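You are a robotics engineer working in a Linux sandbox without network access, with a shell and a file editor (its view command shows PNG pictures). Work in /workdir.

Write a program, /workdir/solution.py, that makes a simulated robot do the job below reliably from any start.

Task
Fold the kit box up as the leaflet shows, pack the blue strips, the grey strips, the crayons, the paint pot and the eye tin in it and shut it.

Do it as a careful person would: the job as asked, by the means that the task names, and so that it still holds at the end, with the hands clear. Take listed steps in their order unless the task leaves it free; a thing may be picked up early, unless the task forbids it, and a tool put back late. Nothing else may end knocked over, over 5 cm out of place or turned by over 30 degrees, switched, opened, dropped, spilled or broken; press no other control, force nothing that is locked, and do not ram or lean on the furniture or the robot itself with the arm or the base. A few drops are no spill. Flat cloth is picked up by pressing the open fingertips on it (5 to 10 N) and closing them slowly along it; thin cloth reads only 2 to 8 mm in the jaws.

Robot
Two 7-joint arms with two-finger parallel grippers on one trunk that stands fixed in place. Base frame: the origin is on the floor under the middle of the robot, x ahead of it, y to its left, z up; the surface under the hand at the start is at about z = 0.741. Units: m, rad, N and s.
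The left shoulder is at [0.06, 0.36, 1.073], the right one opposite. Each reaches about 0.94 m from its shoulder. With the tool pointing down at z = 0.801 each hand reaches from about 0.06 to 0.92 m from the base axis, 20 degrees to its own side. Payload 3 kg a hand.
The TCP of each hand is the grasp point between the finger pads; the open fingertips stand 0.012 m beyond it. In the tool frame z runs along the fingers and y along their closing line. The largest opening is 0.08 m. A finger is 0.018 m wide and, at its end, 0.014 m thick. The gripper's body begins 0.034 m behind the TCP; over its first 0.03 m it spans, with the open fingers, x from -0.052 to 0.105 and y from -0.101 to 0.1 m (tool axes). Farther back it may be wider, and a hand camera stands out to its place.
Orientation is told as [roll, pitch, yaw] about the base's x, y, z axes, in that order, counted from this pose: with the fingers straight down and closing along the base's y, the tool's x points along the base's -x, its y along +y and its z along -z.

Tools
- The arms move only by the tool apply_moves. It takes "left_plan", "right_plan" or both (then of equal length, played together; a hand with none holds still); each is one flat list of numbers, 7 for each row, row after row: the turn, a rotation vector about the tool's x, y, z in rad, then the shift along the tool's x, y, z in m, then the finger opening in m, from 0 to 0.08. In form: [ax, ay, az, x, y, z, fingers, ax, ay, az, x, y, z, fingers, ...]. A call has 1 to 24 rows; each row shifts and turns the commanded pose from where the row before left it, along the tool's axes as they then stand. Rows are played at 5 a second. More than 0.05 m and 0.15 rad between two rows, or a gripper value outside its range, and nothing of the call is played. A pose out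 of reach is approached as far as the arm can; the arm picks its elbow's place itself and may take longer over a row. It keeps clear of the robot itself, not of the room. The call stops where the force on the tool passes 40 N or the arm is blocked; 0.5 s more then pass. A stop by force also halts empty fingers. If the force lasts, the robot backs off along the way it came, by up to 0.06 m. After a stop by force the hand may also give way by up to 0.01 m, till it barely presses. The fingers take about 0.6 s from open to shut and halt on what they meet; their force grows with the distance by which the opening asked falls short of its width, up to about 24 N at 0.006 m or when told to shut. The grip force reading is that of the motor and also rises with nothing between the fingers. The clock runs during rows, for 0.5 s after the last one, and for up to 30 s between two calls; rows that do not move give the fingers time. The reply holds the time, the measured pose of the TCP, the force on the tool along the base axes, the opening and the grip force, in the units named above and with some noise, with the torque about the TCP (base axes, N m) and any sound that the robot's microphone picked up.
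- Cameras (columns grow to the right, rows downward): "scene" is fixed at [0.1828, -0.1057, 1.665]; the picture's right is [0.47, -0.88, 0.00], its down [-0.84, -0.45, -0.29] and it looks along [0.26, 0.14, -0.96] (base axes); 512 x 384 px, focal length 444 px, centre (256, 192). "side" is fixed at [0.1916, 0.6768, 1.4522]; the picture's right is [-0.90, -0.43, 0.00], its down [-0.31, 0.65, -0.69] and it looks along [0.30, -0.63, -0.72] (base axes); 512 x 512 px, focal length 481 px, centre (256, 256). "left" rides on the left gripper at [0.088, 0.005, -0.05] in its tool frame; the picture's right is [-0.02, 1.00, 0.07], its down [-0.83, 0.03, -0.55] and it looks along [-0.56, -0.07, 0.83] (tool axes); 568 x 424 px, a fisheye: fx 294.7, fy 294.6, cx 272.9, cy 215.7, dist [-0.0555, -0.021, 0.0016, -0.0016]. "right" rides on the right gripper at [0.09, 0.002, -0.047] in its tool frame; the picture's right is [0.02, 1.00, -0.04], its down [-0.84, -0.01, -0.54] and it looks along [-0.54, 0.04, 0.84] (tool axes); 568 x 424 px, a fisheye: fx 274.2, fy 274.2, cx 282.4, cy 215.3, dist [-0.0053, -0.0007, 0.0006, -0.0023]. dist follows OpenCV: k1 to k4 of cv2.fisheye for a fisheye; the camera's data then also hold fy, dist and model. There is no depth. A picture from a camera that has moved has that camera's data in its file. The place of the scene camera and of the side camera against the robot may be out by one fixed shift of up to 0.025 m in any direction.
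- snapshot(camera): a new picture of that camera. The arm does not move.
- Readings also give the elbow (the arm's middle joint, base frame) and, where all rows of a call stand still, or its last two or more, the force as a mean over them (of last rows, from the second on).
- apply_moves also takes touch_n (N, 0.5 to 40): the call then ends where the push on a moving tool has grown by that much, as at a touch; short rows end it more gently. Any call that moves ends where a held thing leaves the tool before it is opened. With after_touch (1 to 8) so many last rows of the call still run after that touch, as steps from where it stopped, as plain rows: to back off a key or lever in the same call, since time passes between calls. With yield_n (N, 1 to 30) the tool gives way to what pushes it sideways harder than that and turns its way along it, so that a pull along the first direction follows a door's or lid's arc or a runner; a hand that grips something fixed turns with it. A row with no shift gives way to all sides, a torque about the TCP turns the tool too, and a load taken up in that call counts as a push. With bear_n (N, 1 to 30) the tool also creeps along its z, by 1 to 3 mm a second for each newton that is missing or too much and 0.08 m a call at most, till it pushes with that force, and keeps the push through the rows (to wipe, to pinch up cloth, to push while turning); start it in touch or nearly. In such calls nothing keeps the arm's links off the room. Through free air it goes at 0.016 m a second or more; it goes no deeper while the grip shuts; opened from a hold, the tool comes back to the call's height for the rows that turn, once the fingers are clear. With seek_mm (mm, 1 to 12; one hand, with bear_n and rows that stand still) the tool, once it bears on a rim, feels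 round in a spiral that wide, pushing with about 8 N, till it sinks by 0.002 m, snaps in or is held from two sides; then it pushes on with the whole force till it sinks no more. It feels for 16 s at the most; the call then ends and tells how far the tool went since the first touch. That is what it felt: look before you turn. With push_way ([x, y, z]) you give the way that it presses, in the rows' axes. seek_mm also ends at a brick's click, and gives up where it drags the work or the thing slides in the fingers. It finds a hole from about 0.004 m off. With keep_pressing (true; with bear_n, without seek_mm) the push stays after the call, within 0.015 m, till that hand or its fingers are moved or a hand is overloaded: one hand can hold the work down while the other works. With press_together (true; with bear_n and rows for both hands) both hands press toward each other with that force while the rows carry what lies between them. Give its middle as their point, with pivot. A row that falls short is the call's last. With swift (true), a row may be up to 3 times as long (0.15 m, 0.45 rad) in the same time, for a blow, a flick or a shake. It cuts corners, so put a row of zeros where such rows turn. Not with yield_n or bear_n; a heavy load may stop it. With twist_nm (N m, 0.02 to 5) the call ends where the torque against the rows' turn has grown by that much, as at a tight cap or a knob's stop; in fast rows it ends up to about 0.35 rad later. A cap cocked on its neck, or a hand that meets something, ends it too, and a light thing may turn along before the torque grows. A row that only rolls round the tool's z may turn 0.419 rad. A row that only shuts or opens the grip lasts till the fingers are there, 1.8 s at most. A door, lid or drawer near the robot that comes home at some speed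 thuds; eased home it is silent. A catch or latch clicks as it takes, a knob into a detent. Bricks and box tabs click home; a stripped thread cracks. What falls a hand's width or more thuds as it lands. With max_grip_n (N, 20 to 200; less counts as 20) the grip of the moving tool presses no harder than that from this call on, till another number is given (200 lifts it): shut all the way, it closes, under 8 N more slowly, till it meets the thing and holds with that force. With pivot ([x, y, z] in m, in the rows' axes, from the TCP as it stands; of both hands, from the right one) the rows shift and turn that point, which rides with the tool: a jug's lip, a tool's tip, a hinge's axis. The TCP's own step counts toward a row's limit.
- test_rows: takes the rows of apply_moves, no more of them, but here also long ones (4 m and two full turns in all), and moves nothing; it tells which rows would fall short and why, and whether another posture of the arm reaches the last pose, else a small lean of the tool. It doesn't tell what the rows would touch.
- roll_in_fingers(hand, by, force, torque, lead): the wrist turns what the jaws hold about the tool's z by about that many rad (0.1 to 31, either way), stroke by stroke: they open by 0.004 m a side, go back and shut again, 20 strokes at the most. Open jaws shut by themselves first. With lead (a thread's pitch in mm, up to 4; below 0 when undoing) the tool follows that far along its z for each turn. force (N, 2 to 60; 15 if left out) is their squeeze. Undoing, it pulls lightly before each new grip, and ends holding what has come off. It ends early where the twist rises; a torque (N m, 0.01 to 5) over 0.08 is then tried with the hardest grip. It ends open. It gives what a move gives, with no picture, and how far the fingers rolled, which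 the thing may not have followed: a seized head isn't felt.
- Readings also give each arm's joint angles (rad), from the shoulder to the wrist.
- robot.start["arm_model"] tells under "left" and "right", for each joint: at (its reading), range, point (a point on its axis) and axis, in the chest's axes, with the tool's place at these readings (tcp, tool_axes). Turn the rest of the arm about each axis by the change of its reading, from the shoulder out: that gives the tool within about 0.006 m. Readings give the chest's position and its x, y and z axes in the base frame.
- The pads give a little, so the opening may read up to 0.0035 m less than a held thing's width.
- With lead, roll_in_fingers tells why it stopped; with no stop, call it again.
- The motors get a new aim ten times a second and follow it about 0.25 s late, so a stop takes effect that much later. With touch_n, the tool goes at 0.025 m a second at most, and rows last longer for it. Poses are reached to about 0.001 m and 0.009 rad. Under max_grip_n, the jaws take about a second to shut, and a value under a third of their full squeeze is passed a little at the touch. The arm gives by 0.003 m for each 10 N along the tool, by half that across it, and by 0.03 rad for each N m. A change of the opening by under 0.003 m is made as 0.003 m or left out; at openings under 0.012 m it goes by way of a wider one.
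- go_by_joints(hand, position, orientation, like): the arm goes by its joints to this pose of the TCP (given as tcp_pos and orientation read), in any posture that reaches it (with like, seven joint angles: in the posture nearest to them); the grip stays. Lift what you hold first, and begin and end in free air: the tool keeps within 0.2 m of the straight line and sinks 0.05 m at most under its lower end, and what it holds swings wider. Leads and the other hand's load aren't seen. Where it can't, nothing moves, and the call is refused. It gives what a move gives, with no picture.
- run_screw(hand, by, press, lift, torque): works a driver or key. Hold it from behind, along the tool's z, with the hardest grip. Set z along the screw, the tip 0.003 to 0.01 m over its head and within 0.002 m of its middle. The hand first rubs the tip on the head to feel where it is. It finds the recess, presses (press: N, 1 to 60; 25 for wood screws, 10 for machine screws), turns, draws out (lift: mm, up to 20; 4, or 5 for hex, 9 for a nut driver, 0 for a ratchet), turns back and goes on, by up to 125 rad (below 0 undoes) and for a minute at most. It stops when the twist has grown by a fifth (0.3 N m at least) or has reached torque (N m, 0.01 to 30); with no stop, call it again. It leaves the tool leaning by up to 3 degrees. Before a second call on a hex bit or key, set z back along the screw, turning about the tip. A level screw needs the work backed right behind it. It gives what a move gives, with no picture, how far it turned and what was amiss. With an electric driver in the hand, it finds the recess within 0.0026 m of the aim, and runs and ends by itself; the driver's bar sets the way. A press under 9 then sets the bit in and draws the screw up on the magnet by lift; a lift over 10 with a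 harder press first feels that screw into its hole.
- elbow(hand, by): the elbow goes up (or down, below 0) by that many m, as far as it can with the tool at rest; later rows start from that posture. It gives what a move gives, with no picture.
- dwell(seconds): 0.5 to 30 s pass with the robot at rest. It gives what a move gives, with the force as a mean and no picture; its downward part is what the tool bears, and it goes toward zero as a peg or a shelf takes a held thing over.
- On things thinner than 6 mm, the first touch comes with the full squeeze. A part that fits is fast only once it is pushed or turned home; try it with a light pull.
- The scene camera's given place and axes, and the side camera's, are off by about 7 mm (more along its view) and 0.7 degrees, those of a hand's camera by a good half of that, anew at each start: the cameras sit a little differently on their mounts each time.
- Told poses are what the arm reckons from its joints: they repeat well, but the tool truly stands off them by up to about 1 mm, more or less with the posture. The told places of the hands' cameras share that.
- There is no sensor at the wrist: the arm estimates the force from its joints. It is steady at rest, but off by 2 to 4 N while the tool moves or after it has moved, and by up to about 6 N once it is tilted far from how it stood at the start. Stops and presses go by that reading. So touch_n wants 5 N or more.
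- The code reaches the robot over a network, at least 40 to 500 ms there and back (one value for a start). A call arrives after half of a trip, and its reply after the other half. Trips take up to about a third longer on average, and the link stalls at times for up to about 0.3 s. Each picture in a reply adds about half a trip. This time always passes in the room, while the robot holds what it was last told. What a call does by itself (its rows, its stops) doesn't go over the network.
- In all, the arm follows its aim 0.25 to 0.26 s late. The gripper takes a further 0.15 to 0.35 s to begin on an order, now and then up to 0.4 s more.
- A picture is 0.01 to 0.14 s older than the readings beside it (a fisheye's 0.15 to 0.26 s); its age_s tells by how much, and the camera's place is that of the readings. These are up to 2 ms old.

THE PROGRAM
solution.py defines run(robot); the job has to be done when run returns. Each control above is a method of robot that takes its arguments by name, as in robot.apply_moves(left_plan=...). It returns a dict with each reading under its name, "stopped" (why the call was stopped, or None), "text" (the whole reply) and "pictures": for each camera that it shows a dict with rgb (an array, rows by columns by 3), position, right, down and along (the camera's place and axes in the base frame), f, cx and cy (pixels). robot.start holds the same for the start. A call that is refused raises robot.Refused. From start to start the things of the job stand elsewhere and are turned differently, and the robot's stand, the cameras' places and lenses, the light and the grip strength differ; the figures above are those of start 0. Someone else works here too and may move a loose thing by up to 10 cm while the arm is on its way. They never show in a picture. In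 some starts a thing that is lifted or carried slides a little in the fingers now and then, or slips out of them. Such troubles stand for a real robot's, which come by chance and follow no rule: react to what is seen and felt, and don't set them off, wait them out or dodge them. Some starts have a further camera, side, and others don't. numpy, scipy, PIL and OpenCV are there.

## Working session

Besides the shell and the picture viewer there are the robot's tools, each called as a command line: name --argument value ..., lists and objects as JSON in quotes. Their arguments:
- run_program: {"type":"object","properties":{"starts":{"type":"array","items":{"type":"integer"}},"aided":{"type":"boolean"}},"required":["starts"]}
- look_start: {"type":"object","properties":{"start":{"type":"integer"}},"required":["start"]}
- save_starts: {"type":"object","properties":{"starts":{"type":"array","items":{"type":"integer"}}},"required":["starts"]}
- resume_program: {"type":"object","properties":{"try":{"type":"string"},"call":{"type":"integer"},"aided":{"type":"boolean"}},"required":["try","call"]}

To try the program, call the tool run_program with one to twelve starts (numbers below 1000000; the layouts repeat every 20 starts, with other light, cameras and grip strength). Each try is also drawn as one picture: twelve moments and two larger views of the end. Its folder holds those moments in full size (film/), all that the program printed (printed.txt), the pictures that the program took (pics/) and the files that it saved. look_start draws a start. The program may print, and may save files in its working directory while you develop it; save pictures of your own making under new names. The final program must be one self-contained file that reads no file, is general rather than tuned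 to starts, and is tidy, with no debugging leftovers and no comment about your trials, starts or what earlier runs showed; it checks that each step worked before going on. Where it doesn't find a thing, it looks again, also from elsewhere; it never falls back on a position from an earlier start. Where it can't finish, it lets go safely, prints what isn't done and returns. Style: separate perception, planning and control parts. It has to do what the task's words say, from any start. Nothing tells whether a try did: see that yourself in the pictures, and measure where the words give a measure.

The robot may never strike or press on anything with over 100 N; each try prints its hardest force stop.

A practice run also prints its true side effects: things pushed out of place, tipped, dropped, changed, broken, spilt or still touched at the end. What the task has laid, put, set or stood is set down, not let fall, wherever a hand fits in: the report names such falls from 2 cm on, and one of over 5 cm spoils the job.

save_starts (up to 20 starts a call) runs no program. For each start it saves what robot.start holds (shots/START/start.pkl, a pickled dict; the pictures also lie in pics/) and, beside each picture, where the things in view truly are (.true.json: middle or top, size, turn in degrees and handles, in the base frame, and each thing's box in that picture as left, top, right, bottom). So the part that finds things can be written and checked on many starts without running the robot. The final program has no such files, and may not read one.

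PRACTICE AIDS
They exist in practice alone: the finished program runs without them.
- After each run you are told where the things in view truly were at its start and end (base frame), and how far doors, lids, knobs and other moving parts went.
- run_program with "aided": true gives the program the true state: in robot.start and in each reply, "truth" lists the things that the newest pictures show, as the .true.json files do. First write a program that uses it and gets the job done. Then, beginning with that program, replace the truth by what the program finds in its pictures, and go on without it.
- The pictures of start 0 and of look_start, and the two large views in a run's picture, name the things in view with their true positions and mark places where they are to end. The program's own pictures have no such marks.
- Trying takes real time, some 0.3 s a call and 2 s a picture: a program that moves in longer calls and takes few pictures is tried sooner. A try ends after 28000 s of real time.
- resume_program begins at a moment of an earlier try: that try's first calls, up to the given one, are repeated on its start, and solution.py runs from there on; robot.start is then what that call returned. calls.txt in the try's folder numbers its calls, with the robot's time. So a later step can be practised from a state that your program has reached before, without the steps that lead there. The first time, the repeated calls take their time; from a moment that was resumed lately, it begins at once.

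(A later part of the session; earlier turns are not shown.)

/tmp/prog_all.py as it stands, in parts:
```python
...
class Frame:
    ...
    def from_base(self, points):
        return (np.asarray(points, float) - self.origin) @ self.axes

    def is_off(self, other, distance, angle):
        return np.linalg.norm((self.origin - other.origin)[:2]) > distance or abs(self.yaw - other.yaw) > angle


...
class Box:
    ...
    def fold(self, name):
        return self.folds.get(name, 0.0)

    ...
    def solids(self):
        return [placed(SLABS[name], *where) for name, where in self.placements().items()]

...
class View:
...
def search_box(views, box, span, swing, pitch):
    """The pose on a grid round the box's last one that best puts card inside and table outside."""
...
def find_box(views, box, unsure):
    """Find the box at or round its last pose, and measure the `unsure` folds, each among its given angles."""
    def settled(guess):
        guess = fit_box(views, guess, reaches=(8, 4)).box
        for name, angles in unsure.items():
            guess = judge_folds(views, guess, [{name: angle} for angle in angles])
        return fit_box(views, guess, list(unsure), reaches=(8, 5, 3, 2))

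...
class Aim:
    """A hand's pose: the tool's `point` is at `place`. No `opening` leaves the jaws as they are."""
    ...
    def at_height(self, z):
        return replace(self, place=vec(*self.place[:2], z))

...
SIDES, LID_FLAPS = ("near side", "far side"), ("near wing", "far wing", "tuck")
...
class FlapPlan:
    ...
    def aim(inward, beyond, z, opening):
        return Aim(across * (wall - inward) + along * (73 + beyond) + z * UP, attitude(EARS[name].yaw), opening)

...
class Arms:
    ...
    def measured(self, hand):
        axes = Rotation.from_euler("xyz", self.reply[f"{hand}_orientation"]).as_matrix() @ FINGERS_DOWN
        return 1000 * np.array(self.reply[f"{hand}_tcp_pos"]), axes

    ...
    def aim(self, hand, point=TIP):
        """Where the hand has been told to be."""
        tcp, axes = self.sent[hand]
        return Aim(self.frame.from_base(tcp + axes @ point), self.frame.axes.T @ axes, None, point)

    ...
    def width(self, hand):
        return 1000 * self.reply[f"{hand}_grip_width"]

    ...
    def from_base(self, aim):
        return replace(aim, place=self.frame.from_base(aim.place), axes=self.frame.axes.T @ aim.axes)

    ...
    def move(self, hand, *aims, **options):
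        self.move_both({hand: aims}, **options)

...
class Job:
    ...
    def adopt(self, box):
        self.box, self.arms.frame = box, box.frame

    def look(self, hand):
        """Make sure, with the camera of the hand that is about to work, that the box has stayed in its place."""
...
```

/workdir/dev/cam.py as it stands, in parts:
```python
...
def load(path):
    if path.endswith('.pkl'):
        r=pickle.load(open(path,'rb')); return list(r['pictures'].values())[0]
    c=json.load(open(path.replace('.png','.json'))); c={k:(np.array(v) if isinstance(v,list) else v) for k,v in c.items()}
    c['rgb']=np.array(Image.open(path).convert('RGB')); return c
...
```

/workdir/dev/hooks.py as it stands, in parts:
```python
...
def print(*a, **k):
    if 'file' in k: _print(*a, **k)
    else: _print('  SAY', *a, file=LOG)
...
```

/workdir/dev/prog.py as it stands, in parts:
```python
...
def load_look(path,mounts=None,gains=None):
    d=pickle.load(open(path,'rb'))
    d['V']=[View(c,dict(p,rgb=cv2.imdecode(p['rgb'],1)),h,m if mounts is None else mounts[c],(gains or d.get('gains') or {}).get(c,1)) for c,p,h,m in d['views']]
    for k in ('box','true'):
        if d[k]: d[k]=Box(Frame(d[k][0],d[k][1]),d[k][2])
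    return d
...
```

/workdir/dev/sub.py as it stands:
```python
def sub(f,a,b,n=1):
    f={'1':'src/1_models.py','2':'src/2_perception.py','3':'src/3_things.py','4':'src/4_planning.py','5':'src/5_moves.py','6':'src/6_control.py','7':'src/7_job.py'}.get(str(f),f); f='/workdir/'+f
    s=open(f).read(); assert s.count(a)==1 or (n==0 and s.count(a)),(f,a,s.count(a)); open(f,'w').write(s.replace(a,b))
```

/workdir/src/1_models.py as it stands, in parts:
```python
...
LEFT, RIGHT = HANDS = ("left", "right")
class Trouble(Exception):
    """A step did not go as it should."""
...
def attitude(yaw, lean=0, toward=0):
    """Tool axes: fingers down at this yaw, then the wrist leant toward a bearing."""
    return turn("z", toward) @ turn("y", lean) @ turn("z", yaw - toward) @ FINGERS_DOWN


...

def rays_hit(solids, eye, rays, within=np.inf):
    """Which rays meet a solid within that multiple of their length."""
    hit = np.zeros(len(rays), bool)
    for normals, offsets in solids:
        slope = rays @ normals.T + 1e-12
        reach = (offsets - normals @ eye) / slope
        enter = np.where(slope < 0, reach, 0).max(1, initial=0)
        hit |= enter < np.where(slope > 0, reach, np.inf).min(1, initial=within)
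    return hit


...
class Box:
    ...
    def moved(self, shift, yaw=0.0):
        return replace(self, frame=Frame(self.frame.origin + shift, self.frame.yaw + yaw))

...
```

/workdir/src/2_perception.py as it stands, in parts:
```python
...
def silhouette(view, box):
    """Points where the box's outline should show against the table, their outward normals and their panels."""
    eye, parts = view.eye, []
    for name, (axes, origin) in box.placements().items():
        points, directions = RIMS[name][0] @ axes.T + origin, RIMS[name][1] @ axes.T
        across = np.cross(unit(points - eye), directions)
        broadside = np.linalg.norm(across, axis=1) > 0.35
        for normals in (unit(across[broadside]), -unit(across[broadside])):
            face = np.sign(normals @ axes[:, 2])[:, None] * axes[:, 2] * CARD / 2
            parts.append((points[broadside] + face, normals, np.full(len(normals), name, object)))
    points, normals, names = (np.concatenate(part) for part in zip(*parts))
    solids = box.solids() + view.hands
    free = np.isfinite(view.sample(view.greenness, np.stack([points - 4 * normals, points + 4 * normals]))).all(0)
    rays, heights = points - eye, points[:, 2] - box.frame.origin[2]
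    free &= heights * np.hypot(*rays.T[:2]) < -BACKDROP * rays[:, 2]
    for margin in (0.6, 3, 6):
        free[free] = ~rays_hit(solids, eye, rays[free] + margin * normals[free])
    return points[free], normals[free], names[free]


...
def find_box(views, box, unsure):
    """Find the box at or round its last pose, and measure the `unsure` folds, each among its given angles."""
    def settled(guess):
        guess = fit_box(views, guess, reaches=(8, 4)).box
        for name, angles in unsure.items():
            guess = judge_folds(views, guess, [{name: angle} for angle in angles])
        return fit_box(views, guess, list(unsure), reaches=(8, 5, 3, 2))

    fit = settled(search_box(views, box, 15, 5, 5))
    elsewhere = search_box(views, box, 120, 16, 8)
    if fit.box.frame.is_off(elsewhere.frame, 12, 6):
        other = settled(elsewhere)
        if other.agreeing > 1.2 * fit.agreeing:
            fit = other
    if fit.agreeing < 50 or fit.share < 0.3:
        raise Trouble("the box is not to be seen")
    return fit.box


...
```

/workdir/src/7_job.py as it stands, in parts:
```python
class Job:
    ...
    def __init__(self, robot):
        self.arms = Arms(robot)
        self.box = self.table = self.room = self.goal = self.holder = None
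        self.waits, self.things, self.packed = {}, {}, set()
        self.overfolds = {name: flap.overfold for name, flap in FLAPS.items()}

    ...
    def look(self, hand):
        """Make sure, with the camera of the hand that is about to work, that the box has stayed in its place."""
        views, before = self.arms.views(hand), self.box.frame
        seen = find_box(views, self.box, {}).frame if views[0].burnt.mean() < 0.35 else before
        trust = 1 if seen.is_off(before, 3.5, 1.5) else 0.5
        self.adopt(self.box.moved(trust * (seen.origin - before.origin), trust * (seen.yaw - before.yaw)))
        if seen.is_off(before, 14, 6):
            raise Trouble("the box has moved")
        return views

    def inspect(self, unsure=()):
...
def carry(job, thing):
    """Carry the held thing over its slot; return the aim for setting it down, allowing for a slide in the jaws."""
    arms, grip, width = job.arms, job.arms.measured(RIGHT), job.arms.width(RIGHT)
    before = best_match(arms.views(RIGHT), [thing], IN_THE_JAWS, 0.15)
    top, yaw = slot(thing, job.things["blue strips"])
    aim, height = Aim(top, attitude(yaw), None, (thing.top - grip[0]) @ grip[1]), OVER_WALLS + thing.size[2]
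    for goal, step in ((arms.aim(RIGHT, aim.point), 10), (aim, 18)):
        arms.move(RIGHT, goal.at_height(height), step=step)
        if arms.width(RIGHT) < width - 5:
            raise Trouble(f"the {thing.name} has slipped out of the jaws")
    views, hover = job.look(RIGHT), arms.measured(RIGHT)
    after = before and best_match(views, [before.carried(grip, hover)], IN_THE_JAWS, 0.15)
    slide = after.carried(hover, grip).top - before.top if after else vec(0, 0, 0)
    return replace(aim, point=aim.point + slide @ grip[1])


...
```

View /tmp/a.png

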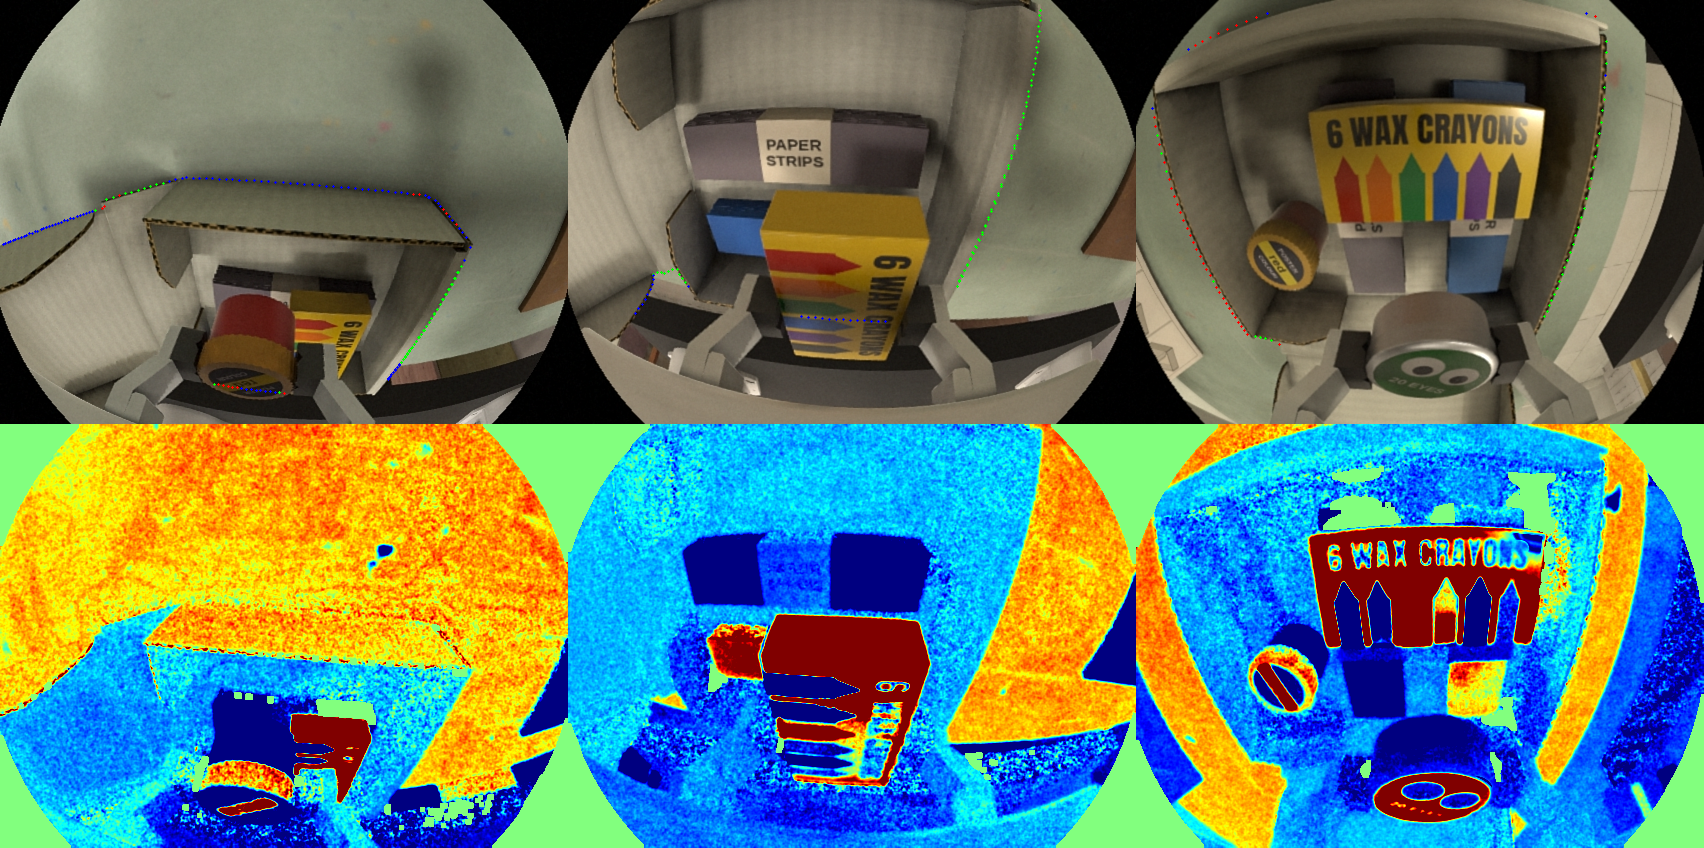

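```bash
cd /workdir && awk '/^== 4/{f=1} /^== 5/{f=0} f' runs/070_start19/log.txt | sed -E 's/FIT(#[0-9]+) \[[^]]*\] y[-0-9.]+/\1 FIT/; s/ +/ /g; s/<fold_front//' | grep -vE "swing|take_places|lower<land|touch<land|hold" | sed -n '12,80p' | cut -c1-135
```

```text
#213 touch<find_rim | r[-1.0,-190.8,0.1] F[0,1,0] g62.0 | H[-5,4,28] | touch
#214 press<raise_front | r[1.4,-185.9,16.4] F[1,-11,1] g61.8 | H[-4,5,27] | FW=3 IW=10 WT=10
#215 raise_front | r[6.3,-175.7,41.8] F[3,-3,1] g62.5 | H[-5,5,28] | FW=8 IW=26 WT=29
#216 raise_front | r[22.6,-167.1,67.5] F[2,-2,0] g61.8 | H[-4,5,26] | FW=29 WT=34
#217 raise_front | r[40.8,-93.3,73.8] F[2,0,3] g61.8 | H[-5,4,28] | FW=84 IW=23 WT=40
#220 raise_front | r[48.8,-64.4,58.4] F[2,1,2] g40.7 | H[-4,5,28] | FW=89 IW=24 WT=62
#221 press<bear_down | l[-10.8,110.6,2.6] F[-2,4,15] g80.1
#222 push | r[45.9,-65.5,47.9] F[2,1,3] g40.5 | H[-2,4,15] | fs=88 WT=79
#223 push | r[43.1,-65.0,38.5] F[2,1,6] g32.8 | H[-2,3,15] | FW=87 IW=32 WT=91
#224 push | r[39.2,-66.8,31.6] F[1,4,5] g26.4 | H[-3,2,14] | fs=90 FW=89 IW=42 WT=98
#225 push | r[39.0,-69.4,24.9] F[0,4,2] g19.4 | H[-4,2,18] | IW=63 WT=95
#226 push | r[39.0,-69.1,25.0] F[-2,-1,15] g18.5 | H[-3,2,17] | IW=68 WT=91
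#227 ease_off<release | l[-11.9,110.0,21.0] F[-1,1,0] g80.1
#228 press<latch | r[38.4,-68.8,25.1] F[0,2,3] g18.0 | IW=70 | box[0, 1, -1] y0
#229 press<latch | r[39.9,-67.0,16.5] F[-2,-3,29] g20.0 | FW=90 IW=76 WT=85
#230 press<latch | r[38.9,-68.4,16.4] F[1,2,2] g18.0 | IW=85 WT=80
#231 press<latch | r[40.3,-67.8,9.4] F[-4,-5,29] g18.7 | IW=89 WT=77
#232 press<latch | r[38.7,-69.1,9.8] F[1,2,1] g16.9 | fs=88 FW=89 IW=94 | box[-3, 2, 0] y-1
#233 press<latch | r[39.2,-68.2,9.6] F[-6,-8,30] g16.7
#234 press<latch | r[38.8,-68.9,10.0] F[-1,-1,5] g16.5 | WT=75
#235 press<latch | r[39.5,-68.0,9.8] F[-6,-7,30] g16.5 | IW=95 | box[-1, 3, -1] y-1
#236 press<latch | r[39.4,-69.0,10.2] F[-1,0,3] g16.3 | box[-2, 2, 0] y-1
#237 press<latch | r[39.6,-68.2,9.7] F[-7,-7,30] g16.1 | box[-1, 3, -1] y-1
#238 press<latch | r[38.9,-69.2,10.4] F[0,1,3] g15.4 | IW=98 WT=74
#239 press<latch | r[40.3,-67.1,9.6] F[-8,-7,31] g15.2 | nfe=90 | box[0, 6, -1] y-2
 SAY lock the front wall: the tabs have not clicked home
#240 ease_off<back_off | l[-11.5,109.3,21.5] F[-2,0,0] g80.1
#241 ease_off<back_off | l[-11.1,109.5,110.6] F[-2,2,-1] g80.1
#242 ease_off<back_off | r[40.8,-66.5,9.5] F[-4,-6,30] g59.8 | IW=100
#243 ease_off<back_off | r[62.1,-68.3,82.6] F[0,1,0] g59.8
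 #249 FIT n338 0.65 err[-1.1 0.2 -0.5] -0.6 
 #249 FIT n423 0.73 err[-1.2 0.3 -0.5] -0.6 FW=96~0.5(89)
 #249 FIT n205 0.40 err[ -1. -17.6 -0.5] -0.6 
 #249 FIT n401 0.82 err[-1.2 0.2 -0.5] -0.6 FW=86~0.9(89)
#256 press<bear_down | l[-12.4,110.6,2.6] F[-7,6,28] g80.1
 #258 FIT n43 0.66 err[-0.8 -6.2 -0.5] -0.1 
 #258 FIT n48 0.67 err[-0.7 4.5 -0.5] -0.1 
 SAY lock the front wall: the box is not to be seen
#259 ease_off<back_off | l[-12.2,111.0,83.5] F[1,2,-2] g80.1 | FW=52
 #265 FIT n388 0.80 err[-0.9 0.4 -0.5] -0.5 
 #265 FIT n472 0.91 err[-0.9 0.4 -0.5] -0.5 FW=52~0.3(52)
#272 press<bear_down | l[-12.8,109.1,2.6] F[-7,5,25] g79.9
 #274 FIT n43 0.80 err[-0.7 -0.9 -0.5] -0.1 
 #274 FIT n43 0.78 err[-0.5 -1. -0.5] 0.1 
 SAY lock the front wall: the box is not to be seen
#275 ease_off<back_off | l[-13.0,110.0,83.8] F[-1,1,-2] g80.1
 #281 FIT n407 0.78 err[-0.6 -1.2 -0.5] 0.5 
 #281 FIT n457 0.88 err[-0.6 0.4 -0.5] 0.4 FW=52~0.3(52)
#288 press<bear_down | l[-12.7,109.4,2.6] F[-4,5,26] g80.1
 #290 FIT n41 0.73 err[-0.5 -0.9 -0.5] 0.9 
 #290 FIT n29 0.53 err[-0.2 -1.1 -0.5] 0.8 
 SAY lock the front wall: the box is not to be seen
#291 ease_off<back_off | l[-12.8,110.0,83.0] F[0,2,-2] g80.1
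 #297 FIT n415 0.80 err[-0.5 -1.1 -0.5] 0.4 
 #297 FIT n462 0.89 err[-0.5 0.2 -0.5] 0.4 FW=52~0.3(52)
#304 press<bear_down | l[-12.9,109.7,2.5] F[-7,3,26] g79.4
 #306 FIT n52 0.74 err[-0.6 0. -0.5] 0.7 
 #306 FIT n55 0.79 err[-0.4 -0. -0.5] 0.7 
#307 fold_front | r[48.8,-98.2,116.5] F[-3,0,0] g79.9 | H[-7,2,27]
#308 fold_front | r[48.3,-58.5,54.8] F[-2,-2,-2] g80.1 | H[-7,3,26] | FW=69
#309 fold_front | r[47.8,-61.3,46.5] F[-3,-1,-2] g40.5 | H[-5,3,26] | FW=85
#310 press<bear_down | l[-12.8,110.2,2.6] F[-4,3,16] g79.4
#311 push | r[46.7,-65.9,47.4] F[0,-1,-1] g40.3 | H[-4,2,16] | FW=80 WT=54
#312 push | r[43.8,-64.9,37.9] F[0,0,0] g33.7 | H[-4,3,16] | FW=85 IW=67 WT=62
#313 push | r[40.1,-67.0,30.5] F[0,0,0] g25.7 | H[-4,3,16] | FW=88 IW=78 WT=69
#314 push | r[40.0,-69.9,24.5] F[0,-1,1] g18.5 | H[-4,3,16] | IW=89 WT=75
#315 push | r[39.8,-69.8,19.7] F[-1,0,0] g18.3 | H[-4,3,16] | WT=77
#316 ease_off<release | l[-13.0,109.7,21.4] F[-2,4,-1] g80.1
#317 press<latch | r[40.5,-69.1,18.1] F[-2,-1,4] g9.2 | FW=90 IW=108 WT=73 | box[1, 5, -1] y1
```

```bash
cd /workdir/dev && cat > ev.py <<'E'
"""ev.py TAG RUNGLOB...: find_box over saved looks"""
from prog import *
import os,multiprocessing
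_fit=fit_box; last=[]
def fit_box(*a,**k): last.append(_fit(*a,**k)); return last[-1]
def one(f):
    d=load_look(f); w=d['who']; b=d['box']
    if not ('look' in w or 'inspect' in w or 'drag' in w) or not d['true'] or 'grip_tray' in w: return
    un={}
    if 'ears_out' in w: un=dict.fromkeys(SIDES,range(70,100,5))
    if 'flaps_down' in w: un=dict.fromkeys(LID_FLAPS if b.fold('inner wall')>80 else SIDES,range(0,115,6))
    if 'front_loose' in w and b.fold('wall top')>0: un={'front wall':range(10,91,10)}
    if 'back_wall_down' in w and b.fold('back wall')>0: un={'back wall':range(0,91,4)}
    if 'lid_open' in w: un={"back wall": range(20, 91, 5), "lid": range(0, 94, 3)}
    last.clear()
    try: x=find_box(d['V'],b,un); fit=[l for l in last if l.box is x][0]; ok=1
    except Trouble: fit=max(last,key=lambda l:l.agreeing); x=fit.box; ok=0
    T=d['true']
    return (f.split('/')[-2][:3]+'s'+f.split('/')[-2][9:]+':'+str(d['n']),w+('+' if b.fold('inner wall')>80 and 'flap' in w or b.fold('lid')>80 else ''),ok,fit.agreeing,fit.share,*x.frame.from_base(T.frame.origin)[:2],T.frame.yaw-x.frame.yaw,max([abs(x.fold(k)-T.fold(k)) for k in un]+[0]))
if __name__=='__main__':
    cv2.setNumThreads(1)
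    if len(sys.argv)>2:
        fs=[f for g in sys.argv[2:] for f in sorted(glob.glob('/workdir/runs/'+g+'/look*.pkl'))]
        R=[r for r in multiprocessing.get_context('fork').Pool(2).map(one,fs,4) if r]; pickle.dump(R,open(f'/tmp/ev_{sys.argv[1]}.pkl','wb'))
    R=pickle.load(open(f'/tmp/ev_{sys.argv[1]}.pkl','rb'))
    for w in sorted({r[1] for r in R}):
        S=[r for r in R if r[1]==w]; A=np.array([r[2:] for r in S],float); e=np.hypot(A[:,3],A[:,4])
        print(f'{w:26s} N{len(A):3d} lost{int((1-A[:,0]).sum())} n{A[:,1].min():.0f} sh{A[:,2].min():.2f}/{np.median(A[:,2]):.2f} e{np.median(e):.1f}/{np.percentile(e,90):.1f}/{e.max():.1f} {S[e.argmax()][0]} y{np.abs(A[:,5]).max():.1f} f{np.median(A[:,6]):.0f}/{A[:,6].max():.0f}')
E
export OMP_NUM_THREADS=1 OPENBLAS_NUM_THREADS=1; time python3 ev.py old '070*'
```

```text
multiprocessing.pool.RemoteTraceback: 
"""
Traceback (most recent call last):
  File "/workdir/dev/ev.py", line 16, in one
    try: x=find_box(d['V'],b,un); fit=[l for l in last if l.box is x][0]; ok=1
                                      ~~~~~~~~~~~~~~~~~~~~~~~~~~~~~~~^^^
IndexError: list index out of range
"""

The above exception was the direct cause of the following exception:

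Traceback (most recent call last):
  File "/workdir/dev/ev.py", line 24, in <module>
    R=[r for r in multiprocessing.get_context('fork').Pool(2).map(one,fs,4) if r]; pickle.dump(R,open(f'/tmp/ev_{sys.argv[1]}.pkl','wb'))
                  ~~~~~~~~~~~~~~~~~~~~~~~~~~~~~~~~~~~~~~~~~~~~~~~^^^^^^^^^^
IndexError: list index out of range

real	0m36.892s
user	1m7.916s
sys	0m3.506s
```

```bash
cd /workdir/dev && sed -i 's/^def one(f):/import prog; prog.fit_box=fit_box\ndef one(f):/' ev.py && export OMP_NUM_THREADS=1 OPENBLAS_NUM_THREADS=1; python3 ev.py old '070*' '069*'; cp -r ../src /tmp/src_070
cat > e1.py <<'E'
from sub import sub
sub(1,'''def rays_hit(solids, eye, rays, within=np.inf):
    """Which rays meet a solid within that multiple of their length."""
    hit = np.zeros(len(rays), bool)
    for normals, offsets in solids:
        slope = rays @ normals.T + 1e-12
        reach = (offsets - normals @ eye) / slope
        enter = np.where(slope < 0, reach, 0).max(1, initial=0)
        hit |= enter < np.where(slope > 0, reach, np.inf).min(1, initial=within)
    return hit
''','''def trace(solids, eye, rays):
    """At what multiple of its length each ray first meets a solid, and the normal there if that is an underside."""
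    nearest, undersides = np.full(len(rays), np.inf), np.full(rays.shape, np.nan)
    for normals, offsets in solids:
        slope = rays @ normals.T + 1e-12
        reach = (offsets - normals @ eye) / slope
        entries = np.where(slope < 0, reach, 0)
        enter = entries.max(1, initial=0)
        hit = enter < np.minimum(np.where(slope > 0, reach, np.inf).min(1), nearest)
        nearest[hit] = enter[hit]
        undersides[hit] = np.where(entries[hit, -1:] == enter[hit, None], normals[-1], np.nan)
    return nearest, undersides


def rays_hit(solids, eye, rays, within=np.inf):
    return trace(solids, eye, rays)[0] < within
''')
sub(2,'''    solids = box.solids() + view.hands
    free =''','''    solids = box.solids()

    def cardness(rays):
        """0 for the table, 2 for card, and 1 for an outer face that takes on the table's hue."""
        distances, undersides = trace(solids, eye, rays)
        return 2 * np.isfinite(distances) - (undersides[:, 2] < 0.5)

    free =''')
sub(2,'''        free[free] = ~rays_hit(solids, eye, rays[free] + margin * normals[free])
''','''        inside, outside = rays[free] - 0.6 * normals[free], rays[free] + margin * normals[free]
        free[free] = (cardness(outside) < cardness(inside)) & ~rays_hit(view.hands, eye, outside)
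''')
sub(2,'''    fit = settled(search_box(views, box, 15, 5, 5))
    elsewhere = search_box(views, box, 120, 16, 8)
    if fit.box.frame.is_off(elsewhere.frame, 12, 6):
        other = settled(elsewhere)
        if other.agreeing > 1.2 * fit.agreeing:
            fit = other
''','''    fit = settled(box)
    for grid in ((15, 5, 5), (120, 16, 8)):
        elsewhere = search_box(views, box, *grid)
        if fit.box.frame.is_off(elsewhere.frame, 5, 3):
            other = settled(elsewhere)
            if other.agreeing > 1.2 * fit.agreeing + 10:
                fit = other
''')
E
python3 e1.py; echo;  python3 ev.py new '070*' '069*'
```

```text
drag_blank<bring_box       N 27 lost0 n381 sh0.69/0.91 e0.7/1.1/1.4 070s19:52 y0.7 f0/0
inspect<back_wall_down     N 19 lost0 n91 sh0.43/0.82 e0.7/1.8/2.5 070s35:351 y0.8 f45/48
inspect<bring_box          N 34 lost0 n92 sh0.48/0.82 e0.9/2.0/2.6 070s12:548 y0.6 f0/0
inspect<ears_out           N 31 lost0 n251 sh0.66/0.81 e0.6/1.1/1.4 069s13:193 y0.7 f1/2
inspect<flaps_down         N 29 lost0 n246 sh0.48/0.77 e0.7/1.0/1.4 070s19:58 y0.8 f1/41
inspect<flaps_down+        N 27 lost0 n173 sh0.37/0.82 e0.7/1.7/2.4 070s35:345 y0.8 f2/27
inspect<front_loose        N 34 lost0 n239 sh0.52/0.81 e0.6/1.2/1.7 069s35:240 y0.8 f0/73
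inspect<lid_open           N  6 lost0 n151 sh0.83/0.87 e0.9/1.1/1.1 070s0:516 y0.4 f1/2
inspect<lid_open+          N  6 lost0 n184 sh0.61/0.76 e0.8/1.3/1.6 070s33:558 y0.7 f2/5
inspect<unpacked           N 40 lost0 n85 sh0.47/0.86 e1.0/1.9/2.3 070s35:461 y0.7 f0/0
look<carry                 N 52 lost6 n47 sh0.38/0.78 e1.9/21.7/56.3 070s35:479 y2.5 f0/0
look<fold_ear              N 59 lost0 n78 sh0.47/0.81 e1.4/2.7/4.1 069s35:163 y0.9 f0/0
look<fold_flap             N 29 lost0 n122 sh0.55/0.87 e0.8/1.9/2.7 069s29:84 y0.9 f0/0
look<fold_flap+            N 36 lost0 n83 sh0.63/0.86 e0.8/1.6/3.0 070s35:269 y0.7 f0/0
look<fold_front            N 21 lost4 n41 sh0.30/0.76 e1.2/2.1/11.9 069s8:329 y0.9 f0/0

drag_blank<bring_box       N 27 lost0 n381 sh0.69/0.91 e0.7/1.1/1.4 070s19:52 y0.7 f0/0
inspect<back_wall_down     N 19 lost0 n123 sh0.43/0.70 e0.7/1.7/2.7 070s35:351 y0.7 f46/48
inspect<bring_box          N 34 lost0 n111 sh0.44/0.73 e0.9/2.0/2.6 070s12:548 y0.7 f0/0
inspect<ears_out           N 31 lost0 n250 sh0.66/0.75 e0.6/1.1/1.3 069s13:193 y0.7 f1/2
inspect<flaps_down         N 29 lost0 n258 sh0.41/0.66 e0.7/1.2/1.4 070s19:58 y0.8 f2/32
inspect<flaps_down+        N 27 lost0 n206 sh0.35/0.75 e0.7/1.7/2.4 070s35:345 y0.8 f2/21
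inspect<front_loose        N 34 lost0 n273 sh0.47/0.74 e0.6/1.2/1.5 069s35:240 y0.8 f0/94
inspect<lid_open           N  6 lost0 n166 sh0.70/0.77 e0.7/1.0/1.0 070s33:532 y0.4 f1/2
inspect<lid_open+          N  6 lost0 n257 sh0.44/0.58 e0.8/1.7/2.6 070s33:558 y0.8 f1/5
inspect<unpacked           N 40 lost0 n115 sh0.45/0.71 e0.8/1.4/2.4 070s35:461 y0.8 f0/0
look<carry                 N 52 lost4 n47 sh0.31/0.58 e1.9/3.0/3.6 069s16:662 y0.7 f0/0
look<fold_ear              N 59 lost0 n80 sh0.47/0.79 e1.4/2.7/4.1 069s35:163 y0.9 f0/0
look<fold_flap             N 29 lost0 n122 sh0.55/0.87 e0.8/1.9/2.7 069s29:84 y0.9 f0/0
look<fold_flap+            N 36 lost0 n83 sh0.62/0.85 e0.8/1.6/3.0 070s35:269 y0.7 f0/0
look<fold_front            N 21 lost4 n42 sh0.20/0.62 e1.1/1.9/12.7 070s19:258 y1.0 f0/0
```

```bash
cd /workdir && grep -B9 -A3 "paint pot has moved" runs/070_start5/log.txt | sed -E 's/ +/ /g' | cut -c1-140; grep -B6 -A2 "STOP the f" runs/070_start37/log.txt | cut -c1-140;  grep -B3 -A2 "STOP the f" runs/070_start35/log.txt | cut -c1-140; cat runs/070_start*/log.txt | grep -o "SND.*" | sort | uniq -c | sort -rn | cut -c1-120 | head
```

```text
 FIT#461 [448.5 210.9 731.8] y-2.0 n133 0.69 err[ 0.5 -0.9 -0.3] 0.0 
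 THING#461 crayons 0.69 0.69 0.69 0.27 0.69 [-26.6 -21. 33.6] y177 tilt0 err[-1.8 1.9 -4.7] -1 L-0.2
== 10 pack the paint pot call 461 t=1019.9
#462 swing<locate | r[-31.6,-250.1,165.4] F[-2,1,0] g80.0
#465 swing<locate | r[57.7,-246.5,165.1] F[-2,3,0] g80.0
 THING#467 paint pot 0.90 [ 14.9 -308.3 42.2] y35 tilt0 err[-0.4 0.3 -0. ] -0 L-0.7
 THING#467 eye tin 0.93 [ 60.1 -372.7 29.3] y164 tilt0 err[0.5 0.4 0.1] -0 L-1.4
#468 pick<pack | r[15.2,-308.9,58.0] F[-2,2,0] g71.9 | paint[65,-280,25,39,0]
 THING#470 paint pot 0.36 
 SAY pack the paint pot: the paint pot has moved
#471 ease_off<back_off | r[15.2,-308.9,58.0] F[-2,1,0] g75.1
#472 ease_off<back_off | r[15.4,-308.7,147.3] F[-1,0,-1] g75.1
#473 swing<locate | r[-32.1,-249.9,165.0] F[0,1,-1] g75.1
#56 find_rim<lift_flap | r[-147.9,-61.8,39.9] F[0,0,2] g0.0 | H[-5,5,29]
#57 lower<find_rim | r[-148.2,-61.9,8.1] F[1,0,1] g0.0 | H[-4,5,28]
#58 find_rim<lift_flap | r[-148.8,-62.0,1.6] F[1,1,1] g0.0 | H[-4,4,28]
#59 touch<find_rim | r[-140.6,-62.1,1.7] F[1,0,0] g0.0 | H[-3,4,28] | touch
#60 shift<find_rim | r[-141.1,-61.9,0.9] F[0,0,0] g0.0 | H[-3,4,28]
#61 touch<find_rim | r[-141.9,-62.0,0.2] F[1,-2,0] g0.0 | H[-3,4,28] | touch
#62 press<lift_flap | r[-137.8,-61.7,0.4] F[1,0,2] g0.0 | H[-1,0,4] | box[6, 0, 0] y0 | STOP the force on the tool passed its limit at 40 N
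  SAY fold the sides up: stopped in row 3 (left hand): the force on the tool passed its limit at 40 N (the readings are from after the stop)
#63 ease_off<back_off | r[-137.6,-62.1,89.4] F[2,-1,0] g0.0 | H[0,0,1]
#336 fold_flap | l[30.8,265.9,21.1] F[2,4,0] g0.0 | H[-7,-5,29] | t=122
#337 fold_flap | l[30.8,296.6,78.8] F[-1,0,-1] g0.0 | H[-7,-5,28] | t=66
#338 step_back<fold_flap | l[14.7,416.6,125.1] F[1,-1,-1] g80.0 | H[-7,-6,28]
#339 ease_off<release | r[0.8,154.7,5.9] F[0,1,-1] g60.0 | STOP the force on the tool passed its limit at 40 N
#340 take_places<inspect | l[18.8,421.0,125.3] F[0,-1,0] g80.0 | r[0.7,-49.8,124.6] F[-1,0,2] g80.0
#341 swing<take_places | l[-0.1,270.7,125.3] F[1,0,0] g80.0
      8 SND heard: click, click
```

```bash
cd /workdir/dev && grep -c "def trace" ../src/1_models.py && cat > e1.py <<'E'
from sub import sub
sub(2,'if fit.agreeing < 50 or fit.share < 0.3:','if fit.agreeing < 30 or fit.share < 0.25:')
sub(7,'''        views, before = self.arms.views(hand), self.box.frame
        seen = find_box(views, self.box, {}).frame if views[0].burnt.mean() < 0.35 else before
        trust = 1 if seen.is_off(before, 3.5, 1.5) else 0.5
        self.adopt(self.box.moved(trust * (seen.origin - before.origin), trust * (seen.yaw - before.yaw)))
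        if seen.is_off(before, 14, 6):
            raise Trouble("the box has moved")
        return views
''','''        views, frame = self.arms.views(hand), self.box.frame
        confirmed, self.doubted = self.doubted and not self.doubted.is_off(frame, 4, 2), frame
        if not confirmed and views[0].burnt.mean() < 0.35 and find_box(views, self.box, {}).frame.is_off(frame, 6, 3):
            raise Trouble("the box has moved")
        self.doubted = None
''')
sub(7,'''        """Make sure, with the camera of the hand that is about to work, that the box has stayed in its place."""
''','''        """Make sure, with the camera of the hand that is about to work, that the box has stayed in its place.

        A place that this camera doubted last time, and that a full inspection has confirmed, is believed.
        """
''')
sub(7,'self.box = self.table = self.room = self.goal = self.holder = None','self.box = self.table = self.room = self.goal = self.holder = self.doubted = None')
sub(7,'''    for goal, step in ((arms.aim(RIGHT, aim.point), 10), (aim, 18)):
        arms.move(RIGHT, goal.at_height(height), step=step)
        if arms.width(RIGHT) < width - 5:
            raise Trouble(f"the {thing.name} has slipped out of the jaws")
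    views, hover = job.look(RIGHT), arms.measured(RIGHT)
''','''
    def carry_to(goal, step):
        arms.move(RIGHT, goal.at_height(height), step=step)
        if arms.width(RIGHT) < width - 5:
            raise Trouble(f"the {thing.name} has slipped out of the jaws")

    carry_to(arms.aim(RIGHT, aim.point), 10)
    carry_to(Aim((0, -40, 0), attitude(90), None, aim.point), 18)
    job.look(RIGHT)
    carry_to(aim, 18)
    views, hover = arms.views(RIGHT), arms.measured(RIGHT)
''')
E
python3 e1.py; cd ..; ./mk final; ./mk
```

```text
1
unused set() [] long [524, 846, 938, 1379]
```

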